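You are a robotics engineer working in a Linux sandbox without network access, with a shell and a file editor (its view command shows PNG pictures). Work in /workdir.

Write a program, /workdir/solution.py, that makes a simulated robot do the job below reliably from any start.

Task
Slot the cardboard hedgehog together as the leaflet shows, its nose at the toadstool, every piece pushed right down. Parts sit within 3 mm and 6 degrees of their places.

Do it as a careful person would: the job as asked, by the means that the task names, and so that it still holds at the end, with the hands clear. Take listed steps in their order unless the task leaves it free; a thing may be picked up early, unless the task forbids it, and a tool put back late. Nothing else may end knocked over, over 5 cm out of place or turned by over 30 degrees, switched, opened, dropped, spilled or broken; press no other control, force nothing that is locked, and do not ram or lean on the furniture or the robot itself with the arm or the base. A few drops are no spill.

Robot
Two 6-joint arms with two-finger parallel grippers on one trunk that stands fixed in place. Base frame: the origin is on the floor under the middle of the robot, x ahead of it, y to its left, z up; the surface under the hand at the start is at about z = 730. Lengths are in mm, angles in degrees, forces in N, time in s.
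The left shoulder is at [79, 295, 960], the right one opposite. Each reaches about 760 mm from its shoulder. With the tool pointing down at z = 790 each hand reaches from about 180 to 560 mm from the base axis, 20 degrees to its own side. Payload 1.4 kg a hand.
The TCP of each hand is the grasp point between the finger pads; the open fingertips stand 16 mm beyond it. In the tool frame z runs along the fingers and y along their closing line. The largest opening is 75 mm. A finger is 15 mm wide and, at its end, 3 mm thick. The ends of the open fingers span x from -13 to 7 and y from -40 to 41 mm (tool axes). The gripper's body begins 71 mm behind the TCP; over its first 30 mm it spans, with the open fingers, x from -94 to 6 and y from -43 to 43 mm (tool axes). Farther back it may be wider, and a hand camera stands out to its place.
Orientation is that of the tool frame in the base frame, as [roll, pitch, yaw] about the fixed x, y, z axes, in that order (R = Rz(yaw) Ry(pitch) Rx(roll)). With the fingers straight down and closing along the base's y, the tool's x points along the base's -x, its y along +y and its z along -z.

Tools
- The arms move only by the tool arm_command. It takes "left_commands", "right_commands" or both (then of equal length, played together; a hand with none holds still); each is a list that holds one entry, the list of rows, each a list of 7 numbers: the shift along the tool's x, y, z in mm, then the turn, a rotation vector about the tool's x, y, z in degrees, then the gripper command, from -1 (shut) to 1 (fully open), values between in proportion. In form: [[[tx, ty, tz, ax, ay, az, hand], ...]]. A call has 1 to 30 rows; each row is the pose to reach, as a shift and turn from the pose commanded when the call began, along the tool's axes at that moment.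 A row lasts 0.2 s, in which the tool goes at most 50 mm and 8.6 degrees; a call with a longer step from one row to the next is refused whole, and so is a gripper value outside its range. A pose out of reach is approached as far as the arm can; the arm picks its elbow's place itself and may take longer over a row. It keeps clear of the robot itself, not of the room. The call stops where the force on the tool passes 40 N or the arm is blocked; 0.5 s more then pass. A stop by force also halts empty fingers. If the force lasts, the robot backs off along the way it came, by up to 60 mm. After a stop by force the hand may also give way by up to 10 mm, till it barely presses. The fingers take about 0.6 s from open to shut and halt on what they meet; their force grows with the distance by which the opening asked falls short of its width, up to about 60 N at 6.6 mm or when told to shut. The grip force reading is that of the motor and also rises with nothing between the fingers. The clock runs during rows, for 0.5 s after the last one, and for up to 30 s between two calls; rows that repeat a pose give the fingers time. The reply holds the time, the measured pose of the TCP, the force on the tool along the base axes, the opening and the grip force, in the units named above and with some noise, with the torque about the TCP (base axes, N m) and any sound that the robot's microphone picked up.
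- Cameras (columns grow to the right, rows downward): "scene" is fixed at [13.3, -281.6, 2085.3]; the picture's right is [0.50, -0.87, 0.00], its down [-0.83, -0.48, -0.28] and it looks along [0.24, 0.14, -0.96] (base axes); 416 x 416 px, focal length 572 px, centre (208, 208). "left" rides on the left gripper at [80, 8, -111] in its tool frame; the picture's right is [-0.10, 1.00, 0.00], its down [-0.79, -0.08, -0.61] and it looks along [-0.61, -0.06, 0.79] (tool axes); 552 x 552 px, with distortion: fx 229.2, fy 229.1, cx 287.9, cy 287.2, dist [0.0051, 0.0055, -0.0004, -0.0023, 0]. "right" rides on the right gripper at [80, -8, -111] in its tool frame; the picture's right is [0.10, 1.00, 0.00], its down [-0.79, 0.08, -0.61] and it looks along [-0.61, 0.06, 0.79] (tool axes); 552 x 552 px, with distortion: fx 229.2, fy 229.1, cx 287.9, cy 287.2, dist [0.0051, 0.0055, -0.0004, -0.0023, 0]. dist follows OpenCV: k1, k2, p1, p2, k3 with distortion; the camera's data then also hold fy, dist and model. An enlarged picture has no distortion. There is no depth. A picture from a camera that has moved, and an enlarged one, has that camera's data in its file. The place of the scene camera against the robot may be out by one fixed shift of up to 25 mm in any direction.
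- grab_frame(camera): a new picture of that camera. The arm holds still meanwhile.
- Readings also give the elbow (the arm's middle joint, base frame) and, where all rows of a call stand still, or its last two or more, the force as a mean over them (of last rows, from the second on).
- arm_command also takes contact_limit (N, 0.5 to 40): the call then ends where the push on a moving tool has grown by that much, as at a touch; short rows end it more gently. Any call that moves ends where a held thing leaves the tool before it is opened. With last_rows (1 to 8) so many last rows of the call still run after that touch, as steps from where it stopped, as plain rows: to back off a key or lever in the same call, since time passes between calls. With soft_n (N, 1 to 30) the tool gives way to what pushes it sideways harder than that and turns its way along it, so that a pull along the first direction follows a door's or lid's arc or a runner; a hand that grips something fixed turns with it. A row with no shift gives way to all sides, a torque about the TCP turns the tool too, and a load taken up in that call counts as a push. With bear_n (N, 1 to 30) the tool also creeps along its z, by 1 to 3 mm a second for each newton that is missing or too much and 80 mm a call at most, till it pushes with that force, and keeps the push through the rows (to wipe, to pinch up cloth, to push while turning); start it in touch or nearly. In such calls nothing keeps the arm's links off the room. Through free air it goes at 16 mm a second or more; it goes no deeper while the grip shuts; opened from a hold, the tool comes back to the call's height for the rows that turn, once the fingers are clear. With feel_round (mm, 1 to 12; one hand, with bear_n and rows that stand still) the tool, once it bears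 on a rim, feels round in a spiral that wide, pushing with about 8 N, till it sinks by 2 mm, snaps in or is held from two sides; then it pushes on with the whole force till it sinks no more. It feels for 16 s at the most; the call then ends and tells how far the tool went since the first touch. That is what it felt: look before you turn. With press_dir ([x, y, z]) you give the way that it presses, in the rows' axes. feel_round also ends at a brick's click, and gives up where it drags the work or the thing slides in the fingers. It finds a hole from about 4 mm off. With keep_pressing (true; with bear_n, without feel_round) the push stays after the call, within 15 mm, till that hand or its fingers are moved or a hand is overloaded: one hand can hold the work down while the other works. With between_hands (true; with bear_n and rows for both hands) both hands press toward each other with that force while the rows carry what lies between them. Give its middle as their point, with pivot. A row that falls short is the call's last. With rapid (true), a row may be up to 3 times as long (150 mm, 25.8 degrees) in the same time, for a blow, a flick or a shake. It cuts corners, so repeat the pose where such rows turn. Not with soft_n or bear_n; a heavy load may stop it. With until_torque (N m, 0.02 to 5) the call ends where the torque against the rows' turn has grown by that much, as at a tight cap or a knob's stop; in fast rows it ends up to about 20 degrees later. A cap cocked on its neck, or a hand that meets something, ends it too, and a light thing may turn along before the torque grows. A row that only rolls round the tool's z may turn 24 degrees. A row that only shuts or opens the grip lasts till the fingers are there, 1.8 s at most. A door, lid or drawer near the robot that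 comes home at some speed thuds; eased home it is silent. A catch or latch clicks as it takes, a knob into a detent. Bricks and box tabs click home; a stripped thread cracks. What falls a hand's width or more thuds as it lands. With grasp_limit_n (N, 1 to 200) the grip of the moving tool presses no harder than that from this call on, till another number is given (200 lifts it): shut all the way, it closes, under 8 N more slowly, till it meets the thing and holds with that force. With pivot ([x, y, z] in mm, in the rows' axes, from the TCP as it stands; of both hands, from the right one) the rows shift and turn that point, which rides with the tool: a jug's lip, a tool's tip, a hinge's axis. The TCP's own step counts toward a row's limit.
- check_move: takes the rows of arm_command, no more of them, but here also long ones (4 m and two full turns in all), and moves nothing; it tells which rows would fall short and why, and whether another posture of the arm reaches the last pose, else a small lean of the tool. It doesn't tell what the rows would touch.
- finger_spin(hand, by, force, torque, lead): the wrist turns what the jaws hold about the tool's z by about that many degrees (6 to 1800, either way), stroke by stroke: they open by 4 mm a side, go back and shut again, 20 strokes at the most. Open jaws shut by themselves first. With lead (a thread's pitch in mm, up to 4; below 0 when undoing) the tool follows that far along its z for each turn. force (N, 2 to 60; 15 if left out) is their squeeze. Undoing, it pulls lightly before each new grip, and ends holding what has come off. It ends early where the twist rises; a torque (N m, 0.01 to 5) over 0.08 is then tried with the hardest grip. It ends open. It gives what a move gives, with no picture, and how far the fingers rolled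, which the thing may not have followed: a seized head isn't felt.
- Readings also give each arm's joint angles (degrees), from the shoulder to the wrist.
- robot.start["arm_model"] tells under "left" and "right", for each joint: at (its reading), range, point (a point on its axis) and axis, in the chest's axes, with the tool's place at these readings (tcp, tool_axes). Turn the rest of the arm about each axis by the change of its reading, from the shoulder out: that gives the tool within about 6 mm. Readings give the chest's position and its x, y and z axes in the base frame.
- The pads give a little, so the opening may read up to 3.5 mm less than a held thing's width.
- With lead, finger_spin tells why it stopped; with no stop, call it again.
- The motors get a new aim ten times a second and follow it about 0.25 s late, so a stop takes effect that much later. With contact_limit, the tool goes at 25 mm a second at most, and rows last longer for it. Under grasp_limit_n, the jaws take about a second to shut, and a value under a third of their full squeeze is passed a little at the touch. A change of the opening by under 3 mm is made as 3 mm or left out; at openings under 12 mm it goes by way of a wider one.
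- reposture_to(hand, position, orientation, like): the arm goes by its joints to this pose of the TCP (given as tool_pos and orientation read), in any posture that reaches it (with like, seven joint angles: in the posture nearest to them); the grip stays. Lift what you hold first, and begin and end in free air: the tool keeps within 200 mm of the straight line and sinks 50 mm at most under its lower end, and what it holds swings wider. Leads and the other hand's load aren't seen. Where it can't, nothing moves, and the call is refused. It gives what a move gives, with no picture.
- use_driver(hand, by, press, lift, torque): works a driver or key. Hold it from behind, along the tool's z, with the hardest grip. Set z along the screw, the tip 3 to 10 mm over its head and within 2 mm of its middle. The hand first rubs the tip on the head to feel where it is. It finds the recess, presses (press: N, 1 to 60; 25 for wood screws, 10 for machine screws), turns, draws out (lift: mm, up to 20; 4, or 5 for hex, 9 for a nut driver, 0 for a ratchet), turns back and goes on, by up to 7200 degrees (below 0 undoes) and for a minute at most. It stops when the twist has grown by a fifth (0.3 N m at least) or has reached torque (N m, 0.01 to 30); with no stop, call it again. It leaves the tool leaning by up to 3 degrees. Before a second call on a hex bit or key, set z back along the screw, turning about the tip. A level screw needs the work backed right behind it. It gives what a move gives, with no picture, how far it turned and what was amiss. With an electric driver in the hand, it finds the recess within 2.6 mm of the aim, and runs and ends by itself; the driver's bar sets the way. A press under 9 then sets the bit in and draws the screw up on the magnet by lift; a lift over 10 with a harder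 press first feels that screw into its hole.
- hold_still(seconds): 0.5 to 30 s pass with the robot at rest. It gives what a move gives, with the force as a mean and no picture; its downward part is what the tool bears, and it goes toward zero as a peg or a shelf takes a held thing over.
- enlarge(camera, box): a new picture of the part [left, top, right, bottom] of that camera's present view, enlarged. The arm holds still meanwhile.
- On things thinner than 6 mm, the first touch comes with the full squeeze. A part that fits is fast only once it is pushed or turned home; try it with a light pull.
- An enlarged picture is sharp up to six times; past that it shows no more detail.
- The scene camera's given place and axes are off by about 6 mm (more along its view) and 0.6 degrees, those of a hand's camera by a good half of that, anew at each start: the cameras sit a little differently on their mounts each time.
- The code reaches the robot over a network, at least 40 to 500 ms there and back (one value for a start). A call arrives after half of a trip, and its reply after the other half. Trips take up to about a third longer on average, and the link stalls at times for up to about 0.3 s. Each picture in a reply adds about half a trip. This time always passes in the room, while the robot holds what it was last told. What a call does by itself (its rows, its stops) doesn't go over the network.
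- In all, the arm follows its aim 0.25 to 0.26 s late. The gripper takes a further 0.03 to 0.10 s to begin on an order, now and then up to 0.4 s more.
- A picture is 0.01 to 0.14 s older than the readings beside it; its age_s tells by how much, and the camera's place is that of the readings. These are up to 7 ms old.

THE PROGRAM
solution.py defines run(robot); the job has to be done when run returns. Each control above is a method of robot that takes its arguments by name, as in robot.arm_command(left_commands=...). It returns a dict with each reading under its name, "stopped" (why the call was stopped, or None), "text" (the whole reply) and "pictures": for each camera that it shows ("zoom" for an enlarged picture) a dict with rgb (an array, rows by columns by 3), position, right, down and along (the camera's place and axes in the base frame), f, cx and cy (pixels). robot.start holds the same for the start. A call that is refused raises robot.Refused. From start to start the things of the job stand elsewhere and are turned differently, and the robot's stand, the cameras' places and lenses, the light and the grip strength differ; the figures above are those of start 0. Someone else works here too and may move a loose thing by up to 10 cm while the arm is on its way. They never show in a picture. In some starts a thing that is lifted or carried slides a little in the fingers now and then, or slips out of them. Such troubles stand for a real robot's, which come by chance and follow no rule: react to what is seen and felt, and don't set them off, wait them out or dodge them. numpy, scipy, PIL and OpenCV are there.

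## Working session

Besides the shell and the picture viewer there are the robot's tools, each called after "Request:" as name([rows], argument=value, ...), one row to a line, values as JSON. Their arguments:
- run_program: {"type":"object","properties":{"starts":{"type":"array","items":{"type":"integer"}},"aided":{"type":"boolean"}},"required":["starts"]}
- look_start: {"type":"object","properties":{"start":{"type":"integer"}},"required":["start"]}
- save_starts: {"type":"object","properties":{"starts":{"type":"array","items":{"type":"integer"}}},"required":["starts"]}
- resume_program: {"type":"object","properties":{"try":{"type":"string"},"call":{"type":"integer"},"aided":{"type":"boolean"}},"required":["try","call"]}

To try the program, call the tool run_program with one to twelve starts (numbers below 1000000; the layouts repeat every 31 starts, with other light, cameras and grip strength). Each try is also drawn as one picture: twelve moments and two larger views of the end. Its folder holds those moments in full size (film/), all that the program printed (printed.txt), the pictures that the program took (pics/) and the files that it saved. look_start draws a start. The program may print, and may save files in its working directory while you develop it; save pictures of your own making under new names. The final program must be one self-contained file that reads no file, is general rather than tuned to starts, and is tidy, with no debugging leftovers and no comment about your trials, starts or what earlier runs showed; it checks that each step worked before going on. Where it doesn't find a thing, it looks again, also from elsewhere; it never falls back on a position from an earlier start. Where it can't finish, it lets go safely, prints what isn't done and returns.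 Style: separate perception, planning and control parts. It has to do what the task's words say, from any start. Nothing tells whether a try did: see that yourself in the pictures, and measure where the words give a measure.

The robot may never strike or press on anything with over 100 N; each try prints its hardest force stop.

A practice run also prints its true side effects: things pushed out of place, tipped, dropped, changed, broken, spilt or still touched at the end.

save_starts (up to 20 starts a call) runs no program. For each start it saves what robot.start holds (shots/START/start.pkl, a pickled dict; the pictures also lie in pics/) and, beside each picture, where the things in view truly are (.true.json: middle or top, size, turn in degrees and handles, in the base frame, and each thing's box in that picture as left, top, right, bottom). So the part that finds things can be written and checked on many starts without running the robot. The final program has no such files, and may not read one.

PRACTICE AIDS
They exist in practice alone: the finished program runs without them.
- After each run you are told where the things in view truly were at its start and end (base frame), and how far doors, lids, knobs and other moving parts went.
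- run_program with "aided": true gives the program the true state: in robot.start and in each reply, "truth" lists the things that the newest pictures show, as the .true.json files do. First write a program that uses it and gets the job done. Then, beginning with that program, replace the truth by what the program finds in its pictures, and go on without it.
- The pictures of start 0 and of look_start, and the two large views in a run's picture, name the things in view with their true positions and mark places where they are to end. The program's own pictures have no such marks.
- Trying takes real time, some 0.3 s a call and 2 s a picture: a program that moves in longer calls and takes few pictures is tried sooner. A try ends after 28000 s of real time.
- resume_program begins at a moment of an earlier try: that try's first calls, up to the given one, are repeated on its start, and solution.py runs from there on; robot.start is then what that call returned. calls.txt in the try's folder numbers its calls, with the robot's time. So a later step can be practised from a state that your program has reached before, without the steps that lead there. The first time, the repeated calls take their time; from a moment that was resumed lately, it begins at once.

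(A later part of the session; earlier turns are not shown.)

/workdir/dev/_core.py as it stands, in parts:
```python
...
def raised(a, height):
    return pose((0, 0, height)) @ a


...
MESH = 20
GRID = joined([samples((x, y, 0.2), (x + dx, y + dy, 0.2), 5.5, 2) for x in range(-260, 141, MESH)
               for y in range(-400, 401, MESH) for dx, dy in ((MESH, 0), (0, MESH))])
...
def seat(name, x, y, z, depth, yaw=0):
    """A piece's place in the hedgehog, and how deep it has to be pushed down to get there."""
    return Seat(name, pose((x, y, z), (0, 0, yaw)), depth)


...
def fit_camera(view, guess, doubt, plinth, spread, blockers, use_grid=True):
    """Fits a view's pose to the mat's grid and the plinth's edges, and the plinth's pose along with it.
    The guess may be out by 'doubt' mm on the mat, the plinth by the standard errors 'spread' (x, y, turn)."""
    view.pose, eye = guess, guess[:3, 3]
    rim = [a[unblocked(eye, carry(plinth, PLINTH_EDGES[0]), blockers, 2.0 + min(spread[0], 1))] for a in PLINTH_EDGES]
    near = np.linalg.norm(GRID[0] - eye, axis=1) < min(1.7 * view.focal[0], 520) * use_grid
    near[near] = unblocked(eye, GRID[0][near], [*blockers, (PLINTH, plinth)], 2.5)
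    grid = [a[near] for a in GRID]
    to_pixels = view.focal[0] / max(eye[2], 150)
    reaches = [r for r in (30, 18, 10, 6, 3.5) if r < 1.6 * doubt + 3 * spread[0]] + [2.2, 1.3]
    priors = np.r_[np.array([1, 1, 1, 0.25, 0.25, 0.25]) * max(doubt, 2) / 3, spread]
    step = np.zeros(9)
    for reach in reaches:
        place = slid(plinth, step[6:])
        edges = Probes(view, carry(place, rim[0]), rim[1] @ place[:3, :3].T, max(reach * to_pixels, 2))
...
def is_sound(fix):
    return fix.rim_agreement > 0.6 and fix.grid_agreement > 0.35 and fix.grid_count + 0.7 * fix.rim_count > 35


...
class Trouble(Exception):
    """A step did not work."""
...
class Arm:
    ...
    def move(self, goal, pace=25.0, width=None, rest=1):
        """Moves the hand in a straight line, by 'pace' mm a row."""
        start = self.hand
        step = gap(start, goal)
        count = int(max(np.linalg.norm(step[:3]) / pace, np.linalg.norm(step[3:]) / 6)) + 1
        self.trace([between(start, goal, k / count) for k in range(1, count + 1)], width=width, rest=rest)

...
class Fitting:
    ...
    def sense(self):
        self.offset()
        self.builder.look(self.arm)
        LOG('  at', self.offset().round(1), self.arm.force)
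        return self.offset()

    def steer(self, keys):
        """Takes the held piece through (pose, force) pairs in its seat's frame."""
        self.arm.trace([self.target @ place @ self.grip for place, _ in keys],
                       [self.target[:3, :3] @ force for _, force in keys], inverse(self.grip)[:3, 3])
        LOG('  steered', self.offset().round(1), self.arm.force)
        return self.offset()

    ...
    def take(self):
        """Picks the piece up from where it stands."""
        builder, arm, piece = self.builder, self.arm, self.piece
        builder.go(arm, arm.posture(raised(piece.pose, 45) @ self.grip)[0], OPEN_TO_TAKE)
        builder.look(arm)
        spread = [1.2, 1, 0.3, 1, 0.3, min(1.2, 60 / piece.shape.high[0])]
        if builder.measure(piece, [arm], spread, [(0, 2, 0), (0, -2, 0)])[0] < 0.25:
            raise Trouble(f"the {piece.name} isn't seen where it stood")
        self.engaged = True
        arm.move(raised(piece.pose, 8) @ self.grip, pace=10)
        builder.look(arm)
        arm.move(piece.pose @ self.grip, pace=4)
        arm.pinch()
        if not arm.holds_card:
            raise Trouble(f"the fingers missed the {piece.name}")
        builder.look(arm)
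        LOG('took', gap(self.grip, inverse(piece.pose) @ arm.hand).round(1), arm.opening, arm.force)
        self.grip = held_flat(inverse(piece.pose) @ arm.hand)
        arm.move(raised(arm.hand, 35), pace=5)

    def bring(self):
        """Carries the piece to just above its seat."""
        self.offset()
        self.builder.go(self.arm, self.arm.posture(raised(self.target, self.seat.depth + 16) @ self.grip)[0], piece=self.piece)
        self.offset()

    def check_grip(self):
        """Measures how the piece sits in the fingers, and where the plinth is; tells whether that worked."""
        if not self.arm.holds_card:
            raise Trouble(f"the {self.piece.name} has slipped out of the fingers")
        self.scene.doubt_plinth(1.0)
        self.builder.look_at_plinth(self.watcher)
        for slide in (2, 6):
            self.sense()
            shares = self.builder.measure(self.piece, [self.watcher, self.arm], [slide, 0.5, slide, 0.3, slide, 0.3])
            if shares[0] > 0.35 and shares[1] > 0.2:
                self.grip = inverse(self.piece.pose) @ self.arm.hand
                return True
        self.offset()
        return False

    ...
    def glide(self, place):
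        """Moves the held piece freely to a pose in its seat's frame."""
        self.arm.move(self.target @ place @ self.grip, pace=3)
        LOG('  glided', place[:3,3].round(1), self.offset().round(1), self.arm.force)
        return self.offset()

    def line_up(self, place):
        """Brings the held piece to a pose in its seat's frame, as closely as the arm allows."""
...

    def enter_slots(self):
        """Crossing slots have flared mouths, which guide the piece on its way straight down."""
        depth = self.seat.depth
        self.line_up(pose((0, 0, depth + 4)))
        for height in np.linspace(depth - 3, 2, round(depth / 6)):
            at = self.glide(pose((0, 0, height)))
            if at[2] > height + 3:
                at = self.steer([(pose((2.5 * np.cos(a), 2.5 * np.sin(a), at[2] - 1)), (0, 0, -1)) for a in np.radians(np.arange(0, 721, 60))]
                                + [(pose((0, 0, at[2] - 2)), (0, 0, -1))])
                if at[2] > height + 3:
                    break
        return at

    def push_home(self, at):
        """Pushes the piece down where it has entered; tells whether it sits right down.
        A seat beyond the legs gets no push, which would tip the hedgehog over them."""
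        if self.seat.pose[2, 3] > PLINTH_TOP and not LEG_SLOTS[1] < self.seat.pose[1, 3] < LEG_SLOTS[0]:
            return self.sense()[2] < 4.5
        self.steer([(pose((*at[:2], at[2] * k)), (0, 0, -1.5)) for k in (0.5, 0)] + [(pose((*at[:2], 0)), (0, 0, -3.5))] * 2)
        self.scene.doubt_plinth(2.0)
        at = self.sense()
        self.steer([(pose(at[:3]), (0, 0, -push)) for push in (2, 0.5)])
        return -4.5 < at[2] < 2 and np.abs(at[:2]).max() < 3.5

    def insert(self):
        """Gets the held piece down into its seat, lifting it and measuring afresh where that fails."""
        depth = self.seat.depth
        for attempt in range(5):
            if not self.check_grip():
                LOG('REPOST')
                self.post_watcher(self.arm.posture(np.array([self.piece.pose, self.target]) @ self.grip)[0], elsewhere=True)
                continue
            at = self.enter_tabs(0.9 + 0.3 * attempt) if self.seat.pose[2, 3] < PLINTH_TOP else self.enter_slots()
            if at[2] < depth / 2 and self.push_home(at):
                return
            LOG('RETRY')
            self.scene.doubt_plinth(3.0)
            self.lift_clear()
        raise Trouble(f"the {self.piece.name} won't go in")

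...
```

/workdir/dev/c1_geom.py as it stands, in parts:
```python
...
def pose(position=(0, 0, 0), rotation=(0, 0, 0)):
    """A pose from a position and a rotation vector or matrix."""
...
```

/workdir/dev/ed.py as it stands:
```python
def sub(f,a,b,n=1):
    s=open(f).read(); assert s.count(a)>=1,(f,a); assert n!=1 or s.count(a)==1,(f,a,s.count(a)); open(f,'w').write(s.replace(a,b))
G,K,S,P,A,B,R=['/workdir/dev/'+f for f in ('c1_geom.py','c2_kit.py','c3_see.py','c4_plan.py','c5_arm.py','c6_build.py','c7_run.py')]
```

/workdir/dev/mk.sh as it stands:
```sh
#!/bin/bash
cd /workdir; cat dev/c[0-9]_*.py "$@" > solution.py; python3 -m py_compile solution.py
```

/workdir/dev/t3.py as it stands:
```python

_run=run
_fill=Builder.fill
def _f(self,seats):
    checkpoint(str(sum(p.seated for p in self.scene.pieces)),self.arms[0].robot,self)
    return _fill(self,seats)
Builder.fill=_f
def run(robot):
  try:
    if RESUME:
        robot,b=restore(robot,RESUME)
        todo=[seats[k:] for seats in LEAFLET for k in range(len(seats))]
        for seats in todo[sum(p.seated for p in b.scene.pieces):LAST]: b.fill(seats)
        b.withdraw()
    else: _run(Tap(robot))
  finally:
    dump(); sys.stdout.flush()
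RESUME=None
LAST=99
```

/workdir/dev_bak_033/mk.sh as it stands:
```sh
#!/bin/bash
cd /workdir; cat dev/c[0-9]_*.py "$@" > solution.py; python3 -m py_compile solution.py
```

```bash
cd /workdir/dev && python3 - <<'E'
from ed import *
sub(S,'''    near = np.linalg.norm(GRID[0] - eye, axis=1) < min(1.7 * view.focal[0], 520) * use_grid
''','''    distance = np.linalg.norm(GRID[0] - eye, axis=1)
    line_spacing = view.focal[0] * MESH * eye[2] / distance / np.linalg.norm(np.cross(GRID[0] - eye, GRID[1]), axis=1)
    near = (distance < min(1.7 * view.focal[0], 520)) & (line_spacing > 7) & use_grid
''')
sub(S,"fix.rim_count > 35","fix.rim_count > 30")
sub(B,"return self.sense()[2] < 4.5","return self.sense()[2] < 6")
sub(B,"np.abs(at[:2]).max() < 3.5","np.abs(at[:2]).max() < 5")
sub(B,'''    def enter_slots(self):
        """Crossing slots have flared mouths, which guide the piece on its way straight down."""
        depth = self.seat.depth
        self.line_up(pose((0, 0, depth + 4)))
        for height in np.linspace(depth - 3, 2, round(depth / 6)):
            at = self.glide(pose((0, 0, height)))
            if at[2] > height + 3:
                at = self.steer([(pose((2.5 * np.cos(a), 2.5 * np.sin(a), at[2] - 1)), (0, 0, -1)) for a in np.radians(np.arange(0, 721, 60))]
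                                + [(pose((0, 0, at[2] - 2)), (0, 0, -1))])
''','''    def enter_slots(self, aside):
        """Crossing slots have flared mouths, which guide the piece on its way straight down.
        Where it catches, it circles under a light push. 'aside' shifts the aim along the card."""
        depth = self.seat.depth
        circle = [(aside + 2.5 * np.cos(a), 2.5 * np.sin(a), -1) for a in np.radians(np.arange(0, 721, 60))] + [(aside, 0, -2)]
        self.line_up(pose((aside, 0, depth + 4)))
        for height in np.linspace(depth - 3, 2, round(depth / 6)):
            at = self.glide(pose((aside, 0, height)))
            if at[2] > height + 3:
                at = self.steer([(pose((x, y, at[2] + z)), (0, 0, -1)) for x, y, z in circle])
''')
sub(B,'''        for attempt in range(5):
            if not self.check_grip():''','''        for attempt, aside in enumerate((0, 0, 2.5, -2.5, 0)):
            if not self.check_grip():''')
sub(B,"else self.enter_slots()","else self.enter_slots(aside)")
E
cd /workdir; dev/mk.sh dev/h.py dev/t3.py; cat dev/c1_geom.py; rm -rf runs/00* runs/01* runs/02[0-7]* ; df -h /workdir | tail -1
```

```text
"""Slots the cardboard hedgehog together on its plinth, in the order of the leaflet.

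Lengths are in mm, angles in degrees, forces in N. Poses are 4x4 matrices in the kit frame: its
origin lies on the mat under the middle of the plinth, y points to the nose and z up.
"""
from collections import namedtuple
from contextlib import suppress
from itertools import permutations

import cv2
import numpy as np
from scipy.ndimage import gaussian_filter1d
from scipy.optimize import linear_sum_assignment
from scipy.spatial.transform import Rotation

# ======================================================================================
# Geometry
# ======================================================================================


def turn(vector):
    """The rotation matrix of a rotation vector."""
    return cv2.Rodrigues(np.radians(np.asarray(vector, float)))[0]


def turn_of(matrix):
    """The rotation vector of a rotation matrix, or of each in a stack."""
    return Rotation.from_matrix(matrix.reshape(-1, 3, 3)).as_rotvec(degrees=True).reshape(matrix.shape[:-1])


def pose(position=(0, 0, 0), rotation=(0, 0, 0)):
    """A pose from a position and a rotation vector or matrix."""
    rotation = np.asarray(rotation, float)
    result = np.eye(4)
    result[:3, :3] = turn(rotation) if rotation.ndim == 1 else rotation
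    result[:3, 3] = position
    return result


def squared_up(matrix):
    """The rotation nearest to a matrix of rounded numbers."""
    u, _, v = np.linalg.svd(np.asarray(matrix, float))
    return u @ v


def inverse(a):
    return pose(-a[:3, :3].T @ a[:3, 3], a[:3, :3].T)


def carry(a, points):
    """Points taken from a pose's frame to the outer one; a stack of poses gives a stack of point sets."""
    shift = a[:3, 3] if a.ndim == 2 else a[..., None, :3, 3]
    return np.asarray(points, float) @ np.swapaxes(a[..., :3, :3], -1, -2) + shift


def nudged(a, step):
    """The pose shifted and turned about its own origin, along the outer frame's axes."""
    return pose(a[:3, 3] + step[:3], turn(step[3:]) @ a[:3, :3])


def raised(a, height):
    return pose((0, 0, height)) @ a


def gap(a, b):
    """The step with which nudged() takes a to b; either may be a stack of poses."""
    rotation = b[..., :3, :3] @ np.swapaxes(a[..., :3, :3], -1, -2)
    return np.concatenate([b[..., :3, 3] - a[..., :3, 3], turn_of(rotation)], -1)


def between(a, b, share):
    return nudged(a, gap(a, b) * share)


def same_spot(a, b):
    return np.linalg.norm(a[:3, 3] - b[:3, 3]) < 20


def samples(a, b, spacing, margin):
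    """Points along the line from a to b, and its direction at each."""
    a, b = np.asarray(a, float), np.asarray(b, float)
    length = np.linalg.norm(b - a)
    margin = min(margin, 0.35 * length)
    count = max(1, round((length - 2 * margin) / spacing))
    along = margin + (np.arange(count) + 0.5) / count * (length - 2 * margin)
    direction = (b - a) / length
    return a + along[:, None] * direction, np.tile(direction, (count, 1))


def joined(parts):
    return tuple(np.concatenate(column) for column in zip(*parts))


def loop_samples(corners, spacing, margin):
    return joined([samples(a, b, spacing, margin) for a, b in zip(corners, np.roll(corners, -1, 0))])


def rectangle(x, y, half_x, half_y, z):
    return np.array([[x - half_x, y - half_y, z], [x + half_x, y - half_y, z],
                     [x + half_x, y + half_y, z], [x - half_x, y + half_y, z]], float)


class Chain:
    """The kinematics of one arm in the base frame. Joint angles and poses may come in stacks."""

    def __init__(self, start, side):
        model = start["arm_model"][side]
        self.used = [i for i, axis in enumerate(model["axis"]) if np.linalg.norm(axis) > 0.5]
        chest = pose(start["chest position"], squared_up(np.transpose(start["chest axes"])))
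        self.home = np.array(model["at"])[self.used]
        self.limits = np.array(model["range"])[self.used]
        self.tool = chest @ pose(model["tcp"], squared_up(np.transpose(model["tool_axes"])))
        self.points = carry(chest, np.array(model["point"])[self.used])
        axes = np.array(model["axis"])[self.used] @ chest[:3, :3].T
        self.axes = axes / np.linalg.norm(axes, axis=1)[:, None]
        self.twists = np.zeros((6, 4, 4))
        for twist, axis, point in zip(self.twists, self.axes, self.points):
            twist[:3, :3], twist[:3, 3] = np.cross(np.eye(3), axis), np.cross(point, axis)

    def links(self, joints):
        """The tool's pose, and each joint's axis and a point on it."""
        angles = np.radians(joints - self.home)[..., None, None]
        motions = np.eye(4) + np.sin(angles) * self.twists + (1 - np.cos(angles)) * (self.twists @ self.twists)
        for k in range(1, 6):
            motions[..., k, :, :] = motions[..., k - 1, :, :] @ motions[..., k, :, :]
        axes = (motions[..., :3, :3] @ self.axes[..., None])[..., 0]
        points = (motions[..., :3, :3] @ self.points[..., None])[..., 0] + motions[..., :3, 3]
        return motions[..., 5, :, :] @ self.tool, axes, points

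    def forward(self, joints):
        """The tool's pose, and how it moves for a degree of each joint."""
        tool, axes, points = self.links(joints)
        shifts = np.radians(np.cross(axes, tool[..., None, :3, 3] - points))
        return tool, np.swapaxes(np.concatenate([shifts, axes], -1), -1, -2)

    def solve(self, goal, joints, limits):
        """The joint angles within limits that come nearest to a pose, and by how much they miss it."""
        weight = np.array([1, 1, 1, 3, 3, 3.0])
        joints = np.broadcast_to(joints, goal.shape[:-2] + (6,))
        for _ in range(25):
            tool, jacobian = self.forward(joints)
            miss = gap(tool, goal) * weight
            if np.abs(miss).max() < 0.005:
                break
            jacobian = jacobian * weight[:, None]
            pull = (miss[..., None, :] @ jacobian)[..., 0, :]
            stuck = ((joints <= limits[:, 0]) & (pull < 0)) | ((joints >= limits[:, 1]) & (pull > 0))
            damping = np.eye(6) * (0.02 + 1e4 * stuck[..., None])
            step = np.linalg.solve(np.swapaxes(jacobian, -1, -2) @ jacobian + damping, pull[..., None])[..., 0]
            step *= 20 / np.maximum(np.abs(step).max(-1, keepdims=True), 20)
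            joints = np.clip(joints + step, limits[:, 0], limits[:, 1])
        return joints, np.abs(miss).max(-1)
/dev/vda        252G   24G   58G  29% /
```

```bash
cd /workdir/dev && python3 - <<'E'
from ed import *
sub(B,'''        arm.move(raised(arm.hand, 35), pace=5)

''','''        arm.move(raised(arm.hand, 35), pace=5)
        self.confirm_hold()

    def confirm_hold(self):
        if not self.arm.holds_card:
            raise Trouble(f"the {self.piece.name} has slipped out of the fingers")

''')
sub(B,'''tells whether that worked."""
        if not self.arm.holds_card:
            raise Trouble(f"the {self.piece.name} has slipped out of the fingers")
''','''tells whether that worked."""
        self.confirm_hold()
''')
E
cd /workdir; dev/mk.sh dev/h.py dev/t3.py; python3 -c "
import random; random.seed(5); l=[random.randrange(1000,999999) for _ in range(10)]; print(l,[x%31 for x in l])"
```

```text
[654159, 268853, 778820, 376951, 834820, 724985, 989230, 883388, 776839, 684704] [28, 21, 7, 22, 21, 19, 20, 12, 10, 7]
```

Request:
run_program(starts=[408,654159,268853,778820,376951,724985,989230,883388,500030,500031,500046,500028])

```text
start 408: the program ran to its end; ended at 882 s after 585 calls; force stops 0; side effects: none; picture: runs/035_start408/film.png
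truly, at the start (base frame, mm): leg arch middle [500.0, 260.0, 778.0], turned -90.0 degrees; leg arch middle [500.0, -360.0, 778.0], turned -90.0 degrees; hedgehog flank middle [350.0, -43.0, 773.0], turned -90.0 degrees; hedgehog flank middle [295.0, -43.0, 773.0], turned -90.0 degrees; yellow spiny rib middle [500.0, 170.0, 777.0], turned -90.0 degrees; orange spiny rib middle [500.0, 125.0, 781.0], turned -90.0 degrees; red spiny rib middle [335.0, 215.0, 785.0], turned -90.0 degrees; brown spiny rib middle [335.0, 125.0, 788.0], turned -90.0 degrees; brown spiny rib middle [335.0, -315.0, 788.0], turned -90.0 degrees; red spiny rib middle [335.0, -225.0, 785.0], turned -90.0 degrees; orange spiny rib middle [500.0, -270.0, 781.0], turned -90.0 degrees; yellow spiny rib middle [335.0, -270.0, 777.0], turned -90.0 degrees; ear piece middle [500.0, 215.0, 775.0], turned -90.0 degrees; nose piece middle [500.0, -225.0, 767.0], turned -90.0 degrees; card apple middle [335.0, -360.0, 783.0], turned 0.0 degrees; card toadstool middle [335.0, 260.0, 776.0], turned 0.0 degrees
truly, at the end (base frame, mm): leg arch middle [474.0, -3.0, 785.0], turned -90.0 degrees; leg arch middle [474.0, -118.0, 785.0], turned -90.0 degrees; hedgehog flank middle [485.0, -42.0, 813.0], turned -90.0 degrees; hedgehog flank middle [463.0, -42.0, 813.0], turned -90.0 degrees; yellow spiny rib middle [474.0, 8.0, 832.0], turned -90.0 degrees; orange spiny rib middle [474.0, -15.0, 836.0], turned -90.0 degrees; red spiny rib middle [474.0, -38.0, 840.0], turned -90.0 degrees; brown spiny rib middle [474.0, -61.0, 844.0], turned -90.0 degrees; brown spiny rib middle [474.0, -84.0, 844.0], turned -90.0 degrees; red spiny rib middle [474.0, -107.0, 840.0], turned -90.0 degrees; orange spiny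 rib middle [474.0, -130.0, 836.0], turned -90.0 degrees; yellow spiny rib middle [474.0, -153.0, 832.0], turned -91.0 degrees; ear piece middle [475.0, 31.0, 833.0], turned -90.0 degrees; nose piece middle [475.0, 74.0, 814.0], turned -90.0 degrees; card apple middle [474.0, -73.0, 885.0], turned 90.0 degrees; card toadstool middle [428.0, 62.0, 783.0], turned -90.0 degrees
The hedgehog is complete.

start 654159: the program ran to its end; ended at 851 s after 629 calls; force stops 0; side effects: none; picture: runs/035_start654159/film.png
truly, at the start (base frame, mm): leg arch middle [450.0, 260.0, 778.0], turned -90.0 degrees; leg arch middle [450.0, -360.0, 778.0], turned -90.0 degrees; hedgehog flank middle [300.0, -43.0, 773.0], turned -90.0 degrees; hedgehog flank middle [245.0, -43.0, 773.0], turned -90.0 degrees; yellow spiny rib middle [450.0, 170.0, 777.0], turned -90.0 degrees; orange spiny rib middle [450.0, 125.0, 781.0], turned -90.0 degrees; red spiny rib middle [285.0, 215.0, 785.0], turned -90.0 degrees; brown spiny rib middle [285.0, 125.0, 788.0], turned -90.0 degrees; brown spiny rib middle [285.0, -315.0, 788.0], turned -90.0 degrees; red spiny rib middle [285.0, -225.0, 785.0], turned -90.0 degrees; orange spiny rib middle [450.0, -270.0, 781.0], turned -90.0 degrees; yellow spiny rib middle [285.0, -270.0, 777.0], turned -90.0 degrees; ear piece middle [450.0, 215.0, 775.0], turned -90.0 degrees; nose piece middle [450.0, -225.0, 767.0], turned -90.0 degrees; card apple middle [285.0, -360.0, 783.0], turned 0.0 degrees; card toadstool middle [285.0, 260.0, 776.0], turned 0.0 degrees
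truly, at the end (base frame, mm): leg arch middle [425.0, -3.0, 785.0], turned -90.0 degrees; leg arch middle [424.0, -118.0, 785.0], turned -90.0 degrees; hedgehog flank middle [414.0, -42.0, 813.0], turned -90.0 degrees; hedgehog flank middle [436.0, -42.0, 813.0], turned -90.0 degrees; yellow spiny rib middle [425.0, 8.0, 832.0], turned -90.0 degrees; orange spiny rib middle [425.0, -15.0, 836.0], turned -90.0 degrees; red spiny rib middle [424.0, -38.0, 840.0], turned -90.0 degrees; brown spiny rib middle [424.0, -84.0, 844.0], turned -90.0 degrees; brown spiny rib middle [424.0, -61.0, 844.0], turned -90.0 degrees; red spiny rib middle [424.0, -107.0, 840.0], turned -90.0 degrees; orange spiny rib middle [424.0, -130.0, 836.0], turned -90.0 degrees; yellow spiny rib middle [424.0, -153.0, 832.0], turned -90.0 degrees; ear piece middle [425.0, 31.0, 833.0], turned -90.0 degrees; nose piece middle [425.0, 75.0, 814.0], turned -89.0 degrees; card apple middle [424.0, -72.0, 885.0], turned 90.0 degrees; card toadstool middle [378.0, 62.0, 783.0], turned -90.0 degrees
The hedgehog is complete.

start 268853: the program ran to its end; ended at 783 s after 579 calls; force stops 0; side effects: none; picture: runs/035_start268853/film.png
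truly, at the start (base frame, mm): leg arch middle [500.0, 310.0, 778.0], turned -90.0 degrees; leg arch middle [500.0, -310.0, 778.0], turned -90.0 degrees; hedgehog flank middle [350.0, 7.0, 773.0], turned -90.0 degrees; hedgehog flank middle [295.0, 7.0, 773.0], turned -90.0 degrees; yellow spiny rib middle [500.0, 220.0, 777.0], turned -90.0 degrees; orange spiny rib middle [500.0, 175.0, 781.0], turned -90.0 degrees; red spiny rib middle [335.0, 265.0, 785.0], turned -90.0 degrees; brown spiny rib middle [335.0, 175.0, 788.0], turned -90.0 degrees; brown spiny rib middle [335.0, -265.0, 788.0], turned -90.0 degrees; red spiny rib middle [335.0, -175.0, 785.0], turned -90.0 degrees; orange spiny rib middle [500.0, -220.0, 781.0], turned -90.0 degrees; yellow spiny rib middle [335.0, -220.0, 777.0], turned -90.0 degrees; ear piece middle [500.0, 265.0, 775.0], turned -90.0 degrees; nose piece middle [500.0, -175.0, 767.0], turned -90.0 degrees; card apple middle [335.0, -310.0, 783.0], turned 0.0 degrees; card toadstool middle [335.0, 310.0, 776.0], turned 0.0 degrees
truly, at the end (base frame, mm): leg arch middle [474.0, 47.0, 785.0], turned -90.0 degrees; leg arch middle [474.0, -68.0, 785.0], turned -90.0 degrees; hedgehog flank middle [463.0, 8.0, 813.0], turned -90.0 degrees; hedgehog flank middle [485.0, 8.0, 813.0], turned -90.0 degrees; yellow spiny rib middle [474.0, 58.0, 832.0], turned -90.0 degrees; orange spiny rib middle [474.0, 35.0, 836.0], turned -90.0 degrees; red spiny rib middle [474.0, 12.0, 840.0], turned -90.0 degrees; brown spiny rib middle [474.0, -11.0, 844.0], turned -90.0 degrees; brown spiny rib middle [474.0, -34.0, 844.0], turned -90.0 degrees; red spiny rib middle [474.0, -57.0, 840.0], turned -90.0 degrees; orange spiny rib middle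 [474.0, -80.0, 836.0], turned -90.0 degrees; yellow spiny rib middle [475.0, -103.0, 832.0], turned -89.0 degrees; ear piece middle [474.0, 81.0, 833.0], turned -90.0 degrees; nose piece middle [474.0, 125.0, 814.0], turned -90.0 degrees; card apple middle [474.0, -22.0, 885.0], turned 90.0 degrees; card toadstool middle [427.0, 113.0, 783.0], turned -90.0 degrees
The hedgehog is complete.

start 778820: the program ran to its end; ended at 798 s after 584 calls; force stops 0; side effects: none; picture: runs/035_start778820/film.png
truly, at the start (base frame, mm): leg arch middle [500.0, 310.0, 778.0], turned -90.0 degrees; leg arch middle [500.0, -310.0, 778.0], turned -90.0 degrees; hedgehog flank middle [350.0, 7.0, 773.0], turned -90.0 degrees; hedgehog flank middle [295.0, 7.0, 773.0], turned -90.0 degrees; yellow spiny rib middle [500.0, 220.0, 777.0], turned -90.0 degrees; orange spiny rib middle [500.0, 175.0, 781.0], turned -90.0 degrees; red spiny rib middle [335.0, 265.0, 785.0], turned -90.0 degrees; brown spiny rib middle [335.0, 175.0, 788.0], turned -90.0 degrees; brown spiny rib middle [335.0, -265.0, 788.0], turned -90.0 degrees; red spiny rib middle [335.0, -175.0, 785.0], turned -90.0 degrees; orange spiny rib middle [500.0, -220.0, 781.0], turned -90.0 degrees; yellow spiny rib middle [335.0, -220.0, 777.0], turned -90.0 degrees; ear piece middle [500.0, 265.0, 775.0], turned -90.0 degrees; nose piece middle [500.0, -175.0, 767.0], turned -90.0 degrees; card apple middle [335.0, -310.0, 783.0], turned 0.0 degrees; card toadstool middle [335.0, 310.0, 776.0], turned 0.0 degrees
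truly, at the end (base frame, mm): leg arch middle [474.0, 46.0, 785.0], turned -90.0 degrees; leg arch middle [475.0, -69.0, 785.0], turned -90.0 degrees; hedgehog flank middle [485.0, 7.0, 813.0], turned -89.0 degrees; hedgehog flank middle [463.0, 7.0, 813.0], turned -89.0 degrees; yellow spiny rib middle [474.0, 58.0, 832.0], turned -90.0 degrees; orange spiny rib middle [474.0, 35.0, 836.0], turned -90.0 degrees; red spiny rib middle [474.0, 12.0, 840.0], turned -90.0 degrees; brown spiny rib middle [474.0, -11.0, 844.0], turned -90.0 degrees; brown spiny rib middle [475.0, -34.0, 844.0], turned -90.0 degrees; red spiny rib middle [475.0, -57.0, 840.0], turned -89.0 degrees; orange spiny rib middle [475.0, -80.0, 836.0], turned -89.0 degrees; yellow spiny rib middle [476.0, -103.0, 832.0], turned -89.0 degrees; ear piece middle [474.0, 81.0, 833.0], turned -90.0 degrees; nose piece middle [473.0, 124.0, 814.0], turned -90.0 degrees; card apple middle [474.0, -23.0, 885.0], turned 90.0 degrees; card toadstool middle [428.0, 112.0, 783.0], turned 91.0 degrees
The hedgehog is complete.

start 376951: the program ran to its end; ended at 930 s after 608 calls; force stops 0; side effects: none; picture: runs/035_start376951/film.png
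truly, at the start (base frame, mm): leg arch middle [450.0, 260.0, 778.0], turned -90.0 degrees; leg arch middle [450.0, -360.0, 778.0], turned -90.0 degrees; hedgehog flank middle [300.0, -43.0, 773.0], turned -90.0 degrees; hedgehog flank middle [245.0, -43.0, 773.0], turned -90.0 degrees; yellow spiny rib middle [450.0, 170.0, 777.0], turned -90.0 degrees; orange spiny rib middle [450.0, 125.0, 781.0], turned -90.0 degrees; red spiny rib middle [285.0, 215.0, 785.0], turned -90.0 degrees; brown spiny rib middle [285.0, 125.0, 788.0], turned -90.0 degrees; brown spiny rib middle [285.0, -315.0, 788.0], turned -90.0 degrees; red spiny rib middle [285.0, -225.0, 785.0], turned -90.0 degrees; orange spiny rib middle [450.0, -270.0, 781.0], turned -90.0 degrees; yellow spiny rib middle [285.0, -270.0, 777.0], turned -90.0 degrees; ear piece middle [450.0, 215.0, 775.0], turned -90.0 degrees; nose piece middle [450.0, -225.0, 767.0], turned -90.0 degrees; card apple middle [285.0, -360.0, 783.0], turned 0.0 degrees; card toadstool middle [285.0, 260.0, 776.0], turned 0.0 degrees
truly, at the end (base frame, mm): leg arch middle [424.0, -4.0, 785.0], turned -90.0 degrees; leg arch middle [424.0, -119.0, 785.0], turned -90.0 degrees; hedgehog flank middle [413.0, -43.0, 813.0], turned -90.0 degrees; hedgehog flank middle [435.0, -43.0, 813.0], turned -90.0 degrees; yellow spiny rib middle [424.0, 8.0, 832.0], turned -90.0 degrees; orange spiny rib middle [424.0, -15.0, 836.0], turned -90.0 degrees; red spiny rib middle [424.0, -38.0, 840.0], turned -90.0 degrees; brown spiny rib middle [424.0, -61.0, 844.0], turned -90.0 degrees; brown spiny rib middle [424.0, -84.0, 844.0], turned -90.0 degrees; red spiny rib middle [424.0, -107.0, 840.0], turned -90.0 degrees; orange spiny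 rib middle [425.0, -130.0, 836.0], turned -90.0 degrees; yellow spiny rib middle [425.0, -153.0, 832.0], turned -90.0 degrees; ear piece middle [424.0, 31.0, 833.0], turned -90.0 degrees; nose piece middle [423.0, 74.0, 814.0], turned -90.0 degrees; card apple middle [424.0, -73.0, 885.0], turned 90.0 degrees; card toadstool middle [377.0, 62.0, 783.0], turned -90.0 degrees
The hedgehog is complete.

start 724985: the program ran to its end; ended at 946 s after 590 calls; force stops 0; side effects: none; picture: runs/035_start724985/film.png
truly, at the start (base frame, mm): leg arch middle [550.0, 310.0, 778.0], turned -90.0 degrees; leg arch middle [550.0, -310.0, 778.0], turned -90.0 degrees; hedgehog flank middle [400.0, 7.0, 773.0], turned -90.0 degrees; hedgehog flank middle [345.0, 7.0, 773.0], turned -90.0 degrees; yellow spiny rib middle [550.0, 220.0, 777.0], turned -90.0 degrees; orange spiny rib middle [550.0, 175.0, 781.0], turned -90.0 degrees; red spiny rib middle [385.0, 265.0, 785.0], turned -90.0 degrees; brown spiny rib middle [385.0, 175.0, 788.0], turned -90.0 degrees; brown spiny rib middle [385.0, -265.0, 788.0], turned -90.0 degrees; red spiny rib middle [385.0, -175.0, 785.0], turned -90.0 degrees; orange spiny rib middle [550.0, -220.0, 781.0], turned -90.0 degrees; yellow spiny rib middle [385.0, -220.0, 777.0], turned -90.0 degrees; ear piece middle [550.0, 265.0, 775.0], turned -90.0 degrees; nose piece middle [550.0, -175.0, 767.0], turned -90.0 degrees; card apple middle [385.0, -310.0, 783.0], turned 0.0 degrees; card toadstool middle [385.0, 310.0, 776.0], turned 0.0 degrees
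truly, at the end (base frame, mm): leg arch middle [524.0, 45.0, 785.0], turned -90.0 degrees; leg arch middle [525.0, -69.0, 785.0], turned -90.0 degrees; hedgehog flank middle [535.0, 6.0, 813.0], turned -90.0 degrees; hedgehog flank middle [513.0, 6.0, 813.0], turned -90.0 degrees; yellow spiny rib middle [524.0, 57.0, 832.0], turned -90.0 degrees; orange spiny rib middle [524.0, 34.0, 836.0], turned -90.0 degrees; red spiny rib middle [524.0, 11.0, 840.0], turned -90.0 degrees; brown spiny rib middle [524.0, -12.0, 844.0], turned -90.0 degrees; brown spiny rib middle [525.0, -35.0, 844.0], turned -90.0 degrees; red spiny rib middle [524.0, -58.0, 840.0], turned -90.0 degrees; orange spiny rib middle [524.0, -81.0, 836.0], turned -90.0 degrees; yellow spiny rib middle [524.0, -104.0, 832.0], turned -90.0 degrees; ear piece middle [524.0, 80.0, 833.0], turned -90.0 degrees; nose piece middle [524.0, 123.0, 814.0], turned -90.0 degrees; card apple middle [524.0, -23.0, 885.0], turned 91.0 degrees; card toadstool middle [477.0, 111.0, 783.0], turned -90.0 degrees
The hedgehog is complete.

start 989230: the program ran to its end; ended at 825 s after 619 calls; force stops 0; side effects: none; picture: runs/035_start989230/film.png
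truly, at the start (base frame, mm): leg arch middle [500.0, 210.0, 778.0], turned -90.0 degrees; leg arch middle [500.0, -410.0, 778.0], turned -90.0 degrees; hedgehog flank middle [350.0, -93.0, 773.0], turned -90.0 degrees; hedgehog flank middle [295.0, -93.0, 773.0], turned -90.0 degrees; yellow spiny rib middle [500.0, 120.0, 777.0], turned -90.0 degrees; orange spiny rib middle [500.0, 75.0, 781.0], turned -90.0 degrees; red spiny rib middle [335.0, 165.0, 785.0], turned -90.0 degrees; brown spiny rib middle [335.0, 75.0, 788.0], turned -90.0 degrees; brown spiny rib middle [335.0, -365.0, 788.0], turned -90.0 degrees; red spiny rib middle [335.0, -275.0, 785.0], turned -90.0 degrees; orange spiny rib middle [500.0, -320.0, 781.0], turned -90.0 degrees; yellow spiny rib middle [335.0, -320.0, 777.0], turned -90.0 degrees; ear piece middle [500.0, 165.0, 775.0], turned -90.0 degrees; nose piece middle [500.0, -275.0, 767.0], turned -90.0 degrees; card apple middle [335.0, -410.0, 783.0], turned 0.0 degrees; card toadstool middle [335.0, 210.0, 776.0], turned 0.0 degrees
truly, at the end (base frame, mm): leg arch middle [474.0, -53.0, 785.0], turned -90.0 degrees; leg arch middle [474.0, -168.0, 785.0], turned -90.0 degrees; hedgehog flank middle [463.0, -92.0, 813.0], turned -90.0 degrees; hedgehog flank middle [485.0, -92.0, 813.0], turned -90.0 degrees; yellow spiny rib middle [474.0, -41.0, 832.0], turned -90.0 degrees; orange spiny rib middle [474.0, -64.0, 836.0], turned -90.0 degrees; red spiny rib middle [474.0, -156.0, 840.0], turned -90.0 degrees; brown spiny rib middle [474.0, -111.0, 844.0], turned -90.0 degrees; brown spiny rib middle [474.0, -134.0, 844.0], turned -90.0 degrees; red spiny rib middle [474.0, -88.0, 840.0], turned -90.0 degrees; orange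 spiny rib middle [474.0, -180.0, 836.0], turned -91.0 degrees; yellow spiny rib middle [474.0, -203.0, 832.0], turned -90.0 degrees; ear piece middle [474.0, -18.0, 833.0], turned -90.0 degrees; nose piece middle [475.0, 25.0, 814.0], turned -89.0 degrees; card apple middle [474.0, -122.0, 885.0], turned -90.0 degrees; card toadstool middle [428.0, 13.0, 783.0], turned -90.0 degrees
The hedgehog is complete.

start 883388: the program ran to its end; ended at 806 s after 583 calls; force stops 0; side effects: none; picture: runs/035_start883388/film.png
truly, at the start (base frame, mm): leg arch middle [500.0, 360.0, 778.0], turned -90.0 degrees; leg arch middle [500.0, -260.0, 778.0], turned -90.0 degrees; hedgehog flank middle [350.0, 57.0, 773.0], turned -90.0 degrees; hedgehog flank middle [295.0, 57.0, 773.0], turned -90.0 degrees; yellow spiny rib middle [500.0, 270.0, 777.0], turned -90.0 degrees; orange spiny rib middle [500.0, 225.0, 781.0], turned -90.0 degrees; red spiny rib middle [335.0, 315.0, 785.0], turned -90.0 degrees; brown spiny rib middle [335.0, 225.0, 788.0], turned -90.0 degrees; brown spiny rib middle [335.0, -215.0, 788.0], turned -90.0 degrees; red spiny rib middle [335.0, -125.0, 785.0], turned -90.0 degrees; orange spiny rib middle [500.0, -170.0, 781.0], turned -90.0 degrees; yellow spiny rib middle [335.0, -170.0, 777.0], turned -90.0 degrees; ear piece middle [500.0, 315.0, 775.0], turned -90.0 degrees; nose piece middle [500.0, -125.0, 767.0], turned -90.0 degrees; card apple middle [335.0, -260.0, 783.0], turned 0.0 degrees; card toadstool middle [335.0, 360.0, 776.0], turned 0.0 degrees
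truly, at the end (base frame, mm): leg arch middle [474.0, 96.0, 785.0], turned -90.0 degrees; leg arch middle [474.0, -19.0, 785.0], turned -90.0 degrees; hedgehog flank middle [485.0, 57.0, 813.0], turned -90.0 degrees; hedgehog flank middle [463.0, 57.0, 813.0], turned -90.0 degrees; yellow spiny rib middle [474.0, 108.0, 832.0], turned -89.0 degrees; orange spiny rib middle [474.0, 85.0, 836.0], turned -90.0 degrees; red spiny rib middle [474.0, 62.0, 840.0], turned -89.0 degrees; brown spiny rib middle [474.0, 39.0, 844.0], turned -90.0 degrees; brown spiny rib middle [474.0, 16.0, 844.0], turned -90.0 degrees; red spiny rib middle [474.0, -7.0, 840.0], turned -90.0 degrees; orange spiny rib middle [474.0, -30.0, 836.0], turned -89.0 degrees; yellow spiny rib middle [474.0, -53.0, 832.0], turned -90.0 degrees; ear piece middle [474.0, 131.0, 833.0], turned -90.0 degrees; nose piece middle [474.0, 174.0, 814.0], turned -90.0 degrees; card apple middle [474.0, 27.0, 885.0], turned 90.0 degrees; card toadstool middle [428.0, 162.0, 783.0], turned 90.0 degrees
The hedgehog is complete.

start 500030: the program ran to its end; ended at 1061 s after 591 calls; force stops 0; side effects: none; picture: runs/035_start500030/film.png
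truly, at the start (base frame, mm): leg arch middle [450.0, 210.0, 778.0], turned -90.0 degrees; leg arch middle [450.0, -410.0, 778.0], turned -90.0 degrees; hedgehog flank middle [300.0, -93.0, 773.0], turned -90.0 degrees; hedgehog flank middle [245.0, -93.0, 773.0], turned -90.0 degrees; yellow spiny rib middle [450.0, 120.0, 777.0], turned -90.0 degrees; orange spiny rib middle [450.0, 75.0, 781.0], turned -90.0 degrees; red spiny rib middle [285.0, 165.0, 785.0], turned -90.0 degrees; brown spiny rib middle [285.0, 75.0, 788.0], turned -90.0 degrees; brown spiny rib middle [285.0, -365.0, 788.0], turned -90.0 degrees; red spiny rib middle [285.0, -275.0, 785.0], turned -90.0 degrees; orange spiny rib middle [450.0, -320.0, 781.0], turned -90.0 degrees; yellow spiny rib middle [285.0, -320.0, 777.0], turned -90.0 degrees; ear piece middle [450.0, 165.0, 775.0], turned -90.0 degrees; nose piece middle [450.0, -275.0, 767.0], turned -90.0 degrees; card apple middle [285.0, -410.0, 783.0], turned 0.0 degrees; card toadstool middle [285.0, 210.0, 776.0], turned 0.0 degrees
truly, at the end (base frame, mm): leg arch middle [424.0, -54.0, 785.0], turned -90.0 degrees; leg arch middle [425.0, -169.0, 785.0], turned -90.0 degrees; hedgehog flank middle [413.0, -93.0, 813.0], turned -90.0 degrees; hedgehog flank middle [436.0, -93.0, 813.0], turned -89.0 degrees; yellow spiny rib middle [424.0, -42.0, 832.0], turned -90.0 degrees; orange spiny rib middle [424.0, -65.0, 836.0], turned -90.0 degrees; red spiny rib middle [425.0, -157.0, 840.0], turned -90.0 degrees; brown spiny rib middle [425.0, -111.0, 844.0], turned -90.0 degrees; brown spiny rib middle [425.0, -134.0, 844.0], turned -90.0 degrees; red spiny rib middle [424.0, -89.0, 840.0], turned -90.0 degrees; orange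 spiny rib middle [425.0, -180.0, 836.0], turned -90.0 degrees; yellow spiny rib middle [426.0, -203.0, 832.0], turned -90.0 degrees; ear piece middle [424.0, -20.0, 833.0], turned -90.0 degrees; nose piece middle [424.0, 24.0, 814.0], turned -89.0 degrees; card apple middle [424.0, -123.0, 885.0], turned -90.0 degrees; card toadstool middle [378.0, 12.0, 783.0], turned -90.0 degrees
The hedgehog is complete.

start 500031: the program ran to its end; ended at 849 s after 597 calls; force stops 0; side effects: none; picture: runs/035_start500031/film.png
truly, at the start (base frame, mm): leg arch middle [500.0, 260.0, 778.0], turned -90.0 degrees; leg arch middle [500.0, -360.0, 778.0], turned -90.0 degrees; hedgehog flank middle [350.0, -43.0, 773.0], turned -90.0 degrees; hedgehog flank middle [295.0, -43.0, 773.0], turned -90.0 degrees; yellow spiny rib middle [500.0, 170.0, 777.0], turned -90.0 degrees; orange spiny rib middle [500.0, 125.0, 781.0], turned -90.0 degrees; red spiny rib middle [335.0, 215.0, 785.0], turned -90.0 degrees; brown spiny rib middle [335.0, 125.0, 788.0], turned -90.0 degrees; brown spiny rib middle [335.0, -315.0, 788.0], turned -90.0 degrees; red spiny rib middle [335.0, -225.0, 785.0], turned -90.0 degrees; orange spiny rib middle [500.0, -270.0, 781.0], turned -90.0 degrees; yellow spiny rib middle [335.0, -270.0, 777.0], turned -90.0 degrees; ear piece middle [500.0, 215.0, 775.0], turned -90.0 degrees; nose piece middle [500.0, -225.0, 767.0], turned -90.0 degrees; card apple middle [335.0, -360.0, 783.0], turned 0.0 degrees; card toadstool middle [335.0, 260.0, 776.0], turned 0.0 degrees
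truly, at the end (base frame, mm): leg arch middle [474.0, -4.0, 785.0], turned -90.0 degrees; leg arch middle [474.0, -119.0, 785.0], turned -90.0 degrees; hedgehog flank middle [485.0, -43.0, 813.0], turned -90.0 degrees; hedgehog flank middle [463.0, -43.0, 813.0], turned -90.0 degrees; yellow spiny rib middle [474.0, 8.0, 832.0], turned -90.0 degrees; orange spiny rib middle [474.0, -15.0, 836.0], turned -89.0 degrees; red spiny rib middle [474.0, -38.0, 840.0], turned -90.0 degrees; brown spiny rib middle [474.0, -61.0, 844.0], turned -90.0 degrees; brown spiny rib middle [474.0, -84.0, 844.0], turned -90.0 degrees; red spiny rib middle [474.0, -107.0, 840.0], turned -90.0 degrees; orange spiny rib middle [474.0, -130.0, 836.0], turned -90.0 degrees; yellow spiny rib middle [474.0, -153.0, 832.0], turned -90.0 degrees; ear piece middle [475.0, 31.0, 833.0], turned -90.0 degrees; nose piece middle [475.0, 74.0, 814.0], turned -90.0 degrees; card apple middle [474.0, -73.0, 885.0], turned 90.0 degrees; card toadstool middle [427.0, 62.0, 783.0], turned -90.0 degrees
The hedgehog is complete.

start 500046: the program ran to its end; ended at 890 s after 563 calls; force stops 0; side effects: none; picture: runs/035_start500046/film.png
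truly, at the start (base frame, mm): leg arch middle [500.0, 160.0, 778.0], turned -90.0 degrees; leg arch middle [500.0, -460.0, 778.0], turned -90.0 degrees; hedgehog flank middle [350.0, -143.0, 773.0], turned -90.0 degrees; hedgehog flank middle [295.0, -143.0, 773.0], turned -90.0 degrees; yellow spiny rib middle [500.0, 70.0, 777.0], turned -90.0 degrees; orange spiny rib middle [500.0, 25.0, 781.0], turned -90.0 degrees; red spiny rib middle [335.0, 115.0, 785.0], turned -90.0 degrees; brown spiny rib middle [335.0, 25.0, 788.0], turned -90.0 degrees; brown spiny rib middle [335.0, -415.0, 788.0], turned -90.0 degrees; red spiny rib middle [335.0, -325.0, 785.0], turned -90.0 degrees; orange spiny rib middle [500.0, -370.0, 781.0], turned -90.0 degrees; yellow spiny rib middle [335.0, -370.0, 777.0], turned -90.0 degrees; ear piece middle [500.0, 115.0, 775.0], turned -90.0 degrees; nose piece middle [500.0, -325.0, 767.0], turned -90.0 degrees; card apple middle [335.0, -460.0, 783.0], turned 0.0 degrees; card toadstool middle [335.0, 160.0, 776.0], turned 0.0 degrees
truly, at the end (base frame, mm): leg arch middle [475.0, -103.0, 785.0], turned -90.0 degrees; leg arch middle [474.0, -218.0, 785.0], turned -90.0 degrees; hedgehog flank middle [463.0, -142.0, 813.0], turned -90.0 degrees; hedgehog flank middle [485.0, -142.0, 813.0], turned -90.0 degrees; yellow spiny rib middle [474.0, -91.0, 832.0], turned -90.0 degrees; orange spiny rib middle [474.0, -115.0, 836.0], turned -90.0 degrees; red spiny rib middle [474.0, -138.0, 840.0], turned -90.0 degrees; brown spiny rib middle [474.0, -161.0, 844.0], turned -90.0 degrees; brown spiny rib middle [474.0, -183.0, 844.0], turned -90.0 degrees; red spiny rib middle [474.0, -206.0, 840.0], turned -90.0 degrees;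 orange spiny rib middle [474.0, -230.0, 836.0], turned -90.0 degrees; yellow spiny rib middle [474.0, -253.0, 832.0], turned -90.0 degrees; ear piece middle [475.0, -68.0, 833.0], turned -90.0 degrees; nose piece middle [475.0, -25.0, 814.0], turned -90.0 degrees; card apple middle [474.0, -172.0, 885.0], turned -90.0 degrees; card toadstool middle [428.0, -37.0, 783.0], turned -90.0 degrees
The hedgehog is complete.

start 500028: the program ran to its end; ended at 856 s after 589 calls; force stops 0; side effects: none; picture: runs/035_start500028/film.png
truly, at the start (base frame, mm): leg arch middle [500.0, 260.0, 778.0], turned -90.0 degrees; leg arch middle [500.0, -360.0, 778.0], turned -90.0 degrees; hedgehog flank middle [350.0, -43.0, 773.0], turned -90.0 degrees; hedgehog flank middle [295.0, -43.0, 773.0], turned -90.0 degrees; yellow spiny rib middle [500.0, 170.0, 777.0], turned -90.0 degrees; orange spiny rib middle [500.0, 125.0, 781.0], turned -90.0 degrees; red spiny rib middle [335.0, 215.0, 785.0], turned -90.0 degrees; brown spiny rib middle [335.0, 125.0, 788.0], turned -90.0 degrees; brown spiny rib middle [335.0, -315.0, 788.0], turned -90.0 degrees; red spiny rib middle [335.0, -225.0, 785.0], turned -90.0 degrees; orange spiny rib middle [500.0, -270.0, 781.0], turned -90.0 degrees; yellow spiny rib middle [335.0, -270.0, 777.0], turned -90.0 degrees; ear piece middle [500.0, 215.0, 775.0], turned -90.0 degrees; nose piece middle [500.0, -225.0, 767.0], turned -90.0 degrees; card apple middle [335.0, -360.0, 783.0], turned 0.0 degrees; card toadstool middle [335.0, 260.0, 776.0], turned 0.0 degrees
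truly, at the end (base frame, mm): leg arch middle [475.0, -4.0, 785.0], turned -90.0 degrees; leg arch middle [475.0, -119.0, 785.0], turned -90.0 degrees; hedgehog flank middle [486.0, -43.0, 813.0], turned -90.0 degrees; hedgehog flank middle [464.0, -43.0, 813.0], turned -90.0 degrees; yellow spiny rib middle [475.0, 8.0, 832.0], turned -90.0 degrees; orange spiny rib middle [475.0, -15.0, 836.0], turned -90.0 degrees; red spiny rib middle [475.0, -38.0, 840.0], turned -90.0 degrees; brown spiny rib middle [474.0, -61.0, 844.0], turned -90.0 degrees; brown spiny rib middle [474.0, -85.0, 844.0], turned -90.0 degrees; red spiny rib middle [474.0, -108.0, 840.0], turned -90.0 degrees; orange spiny rib middle [474.0, -130.0, 836.0], turned -90.0 degrees; yellow spiny rib middle [475.0, -154.0, 832.0], turned -90.0 degrees; ear piece middle [475.0, 30.0, 833.0], turned -90.0 degrees; nose piece middle [475.0, 74.0, 814.0], turned -90.0 degrees; card apple middle [474.0, -73.0, 885.0], turned 90.0 degrees; card toadstool middle [428.0, 62.0, 783.0], turned -90.0 degrees
The hedgehog is complete.
```

```bash
cd /workdir; cp -r dev dev_bak_035; python3 dev/an.py 035 | cut -c1-420; ls pics | head -50
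```

```text
268853 unsound 0 detours 1: 
376951 unsound 0 detours 3: 
408 unsound 0 detours 1: 
500028 unsound 0 detours 1: RETRY (leg arch right)
500030 unsound 0 detours 2: 
500031 unsound 0 detours 2: 
500046 unsound 0 detours 0: 
654159 unsound 0 detours 3: 
724985 unsound 1 detours 1: RETRY (leg arch right)
778820 unsound 1 detours 1: 
883388 unsound 0 detours 2: take toadstool left [ 0.5  2.1 -0.1  1.8  0.   0.2] [0.94]
989230 unsound 0 detours 1: RETRY (brown rib right)
sits 192 [1.1 1.5 1.8 0.8 0.9 0.6 1.  1. ] [0.35 0.33]
took [[0.5, 0.3, 0.6, 0.1, 0.1, 0.1], [1.9, 0.9, 2.2, 0.4, 0.5, 0.4], [2.5, 0.9, 2.4, 0.5, 0.5, 0.4]]
all_scene.png
b2.png
hv.png
leaf.png
m.png
m2.png
```

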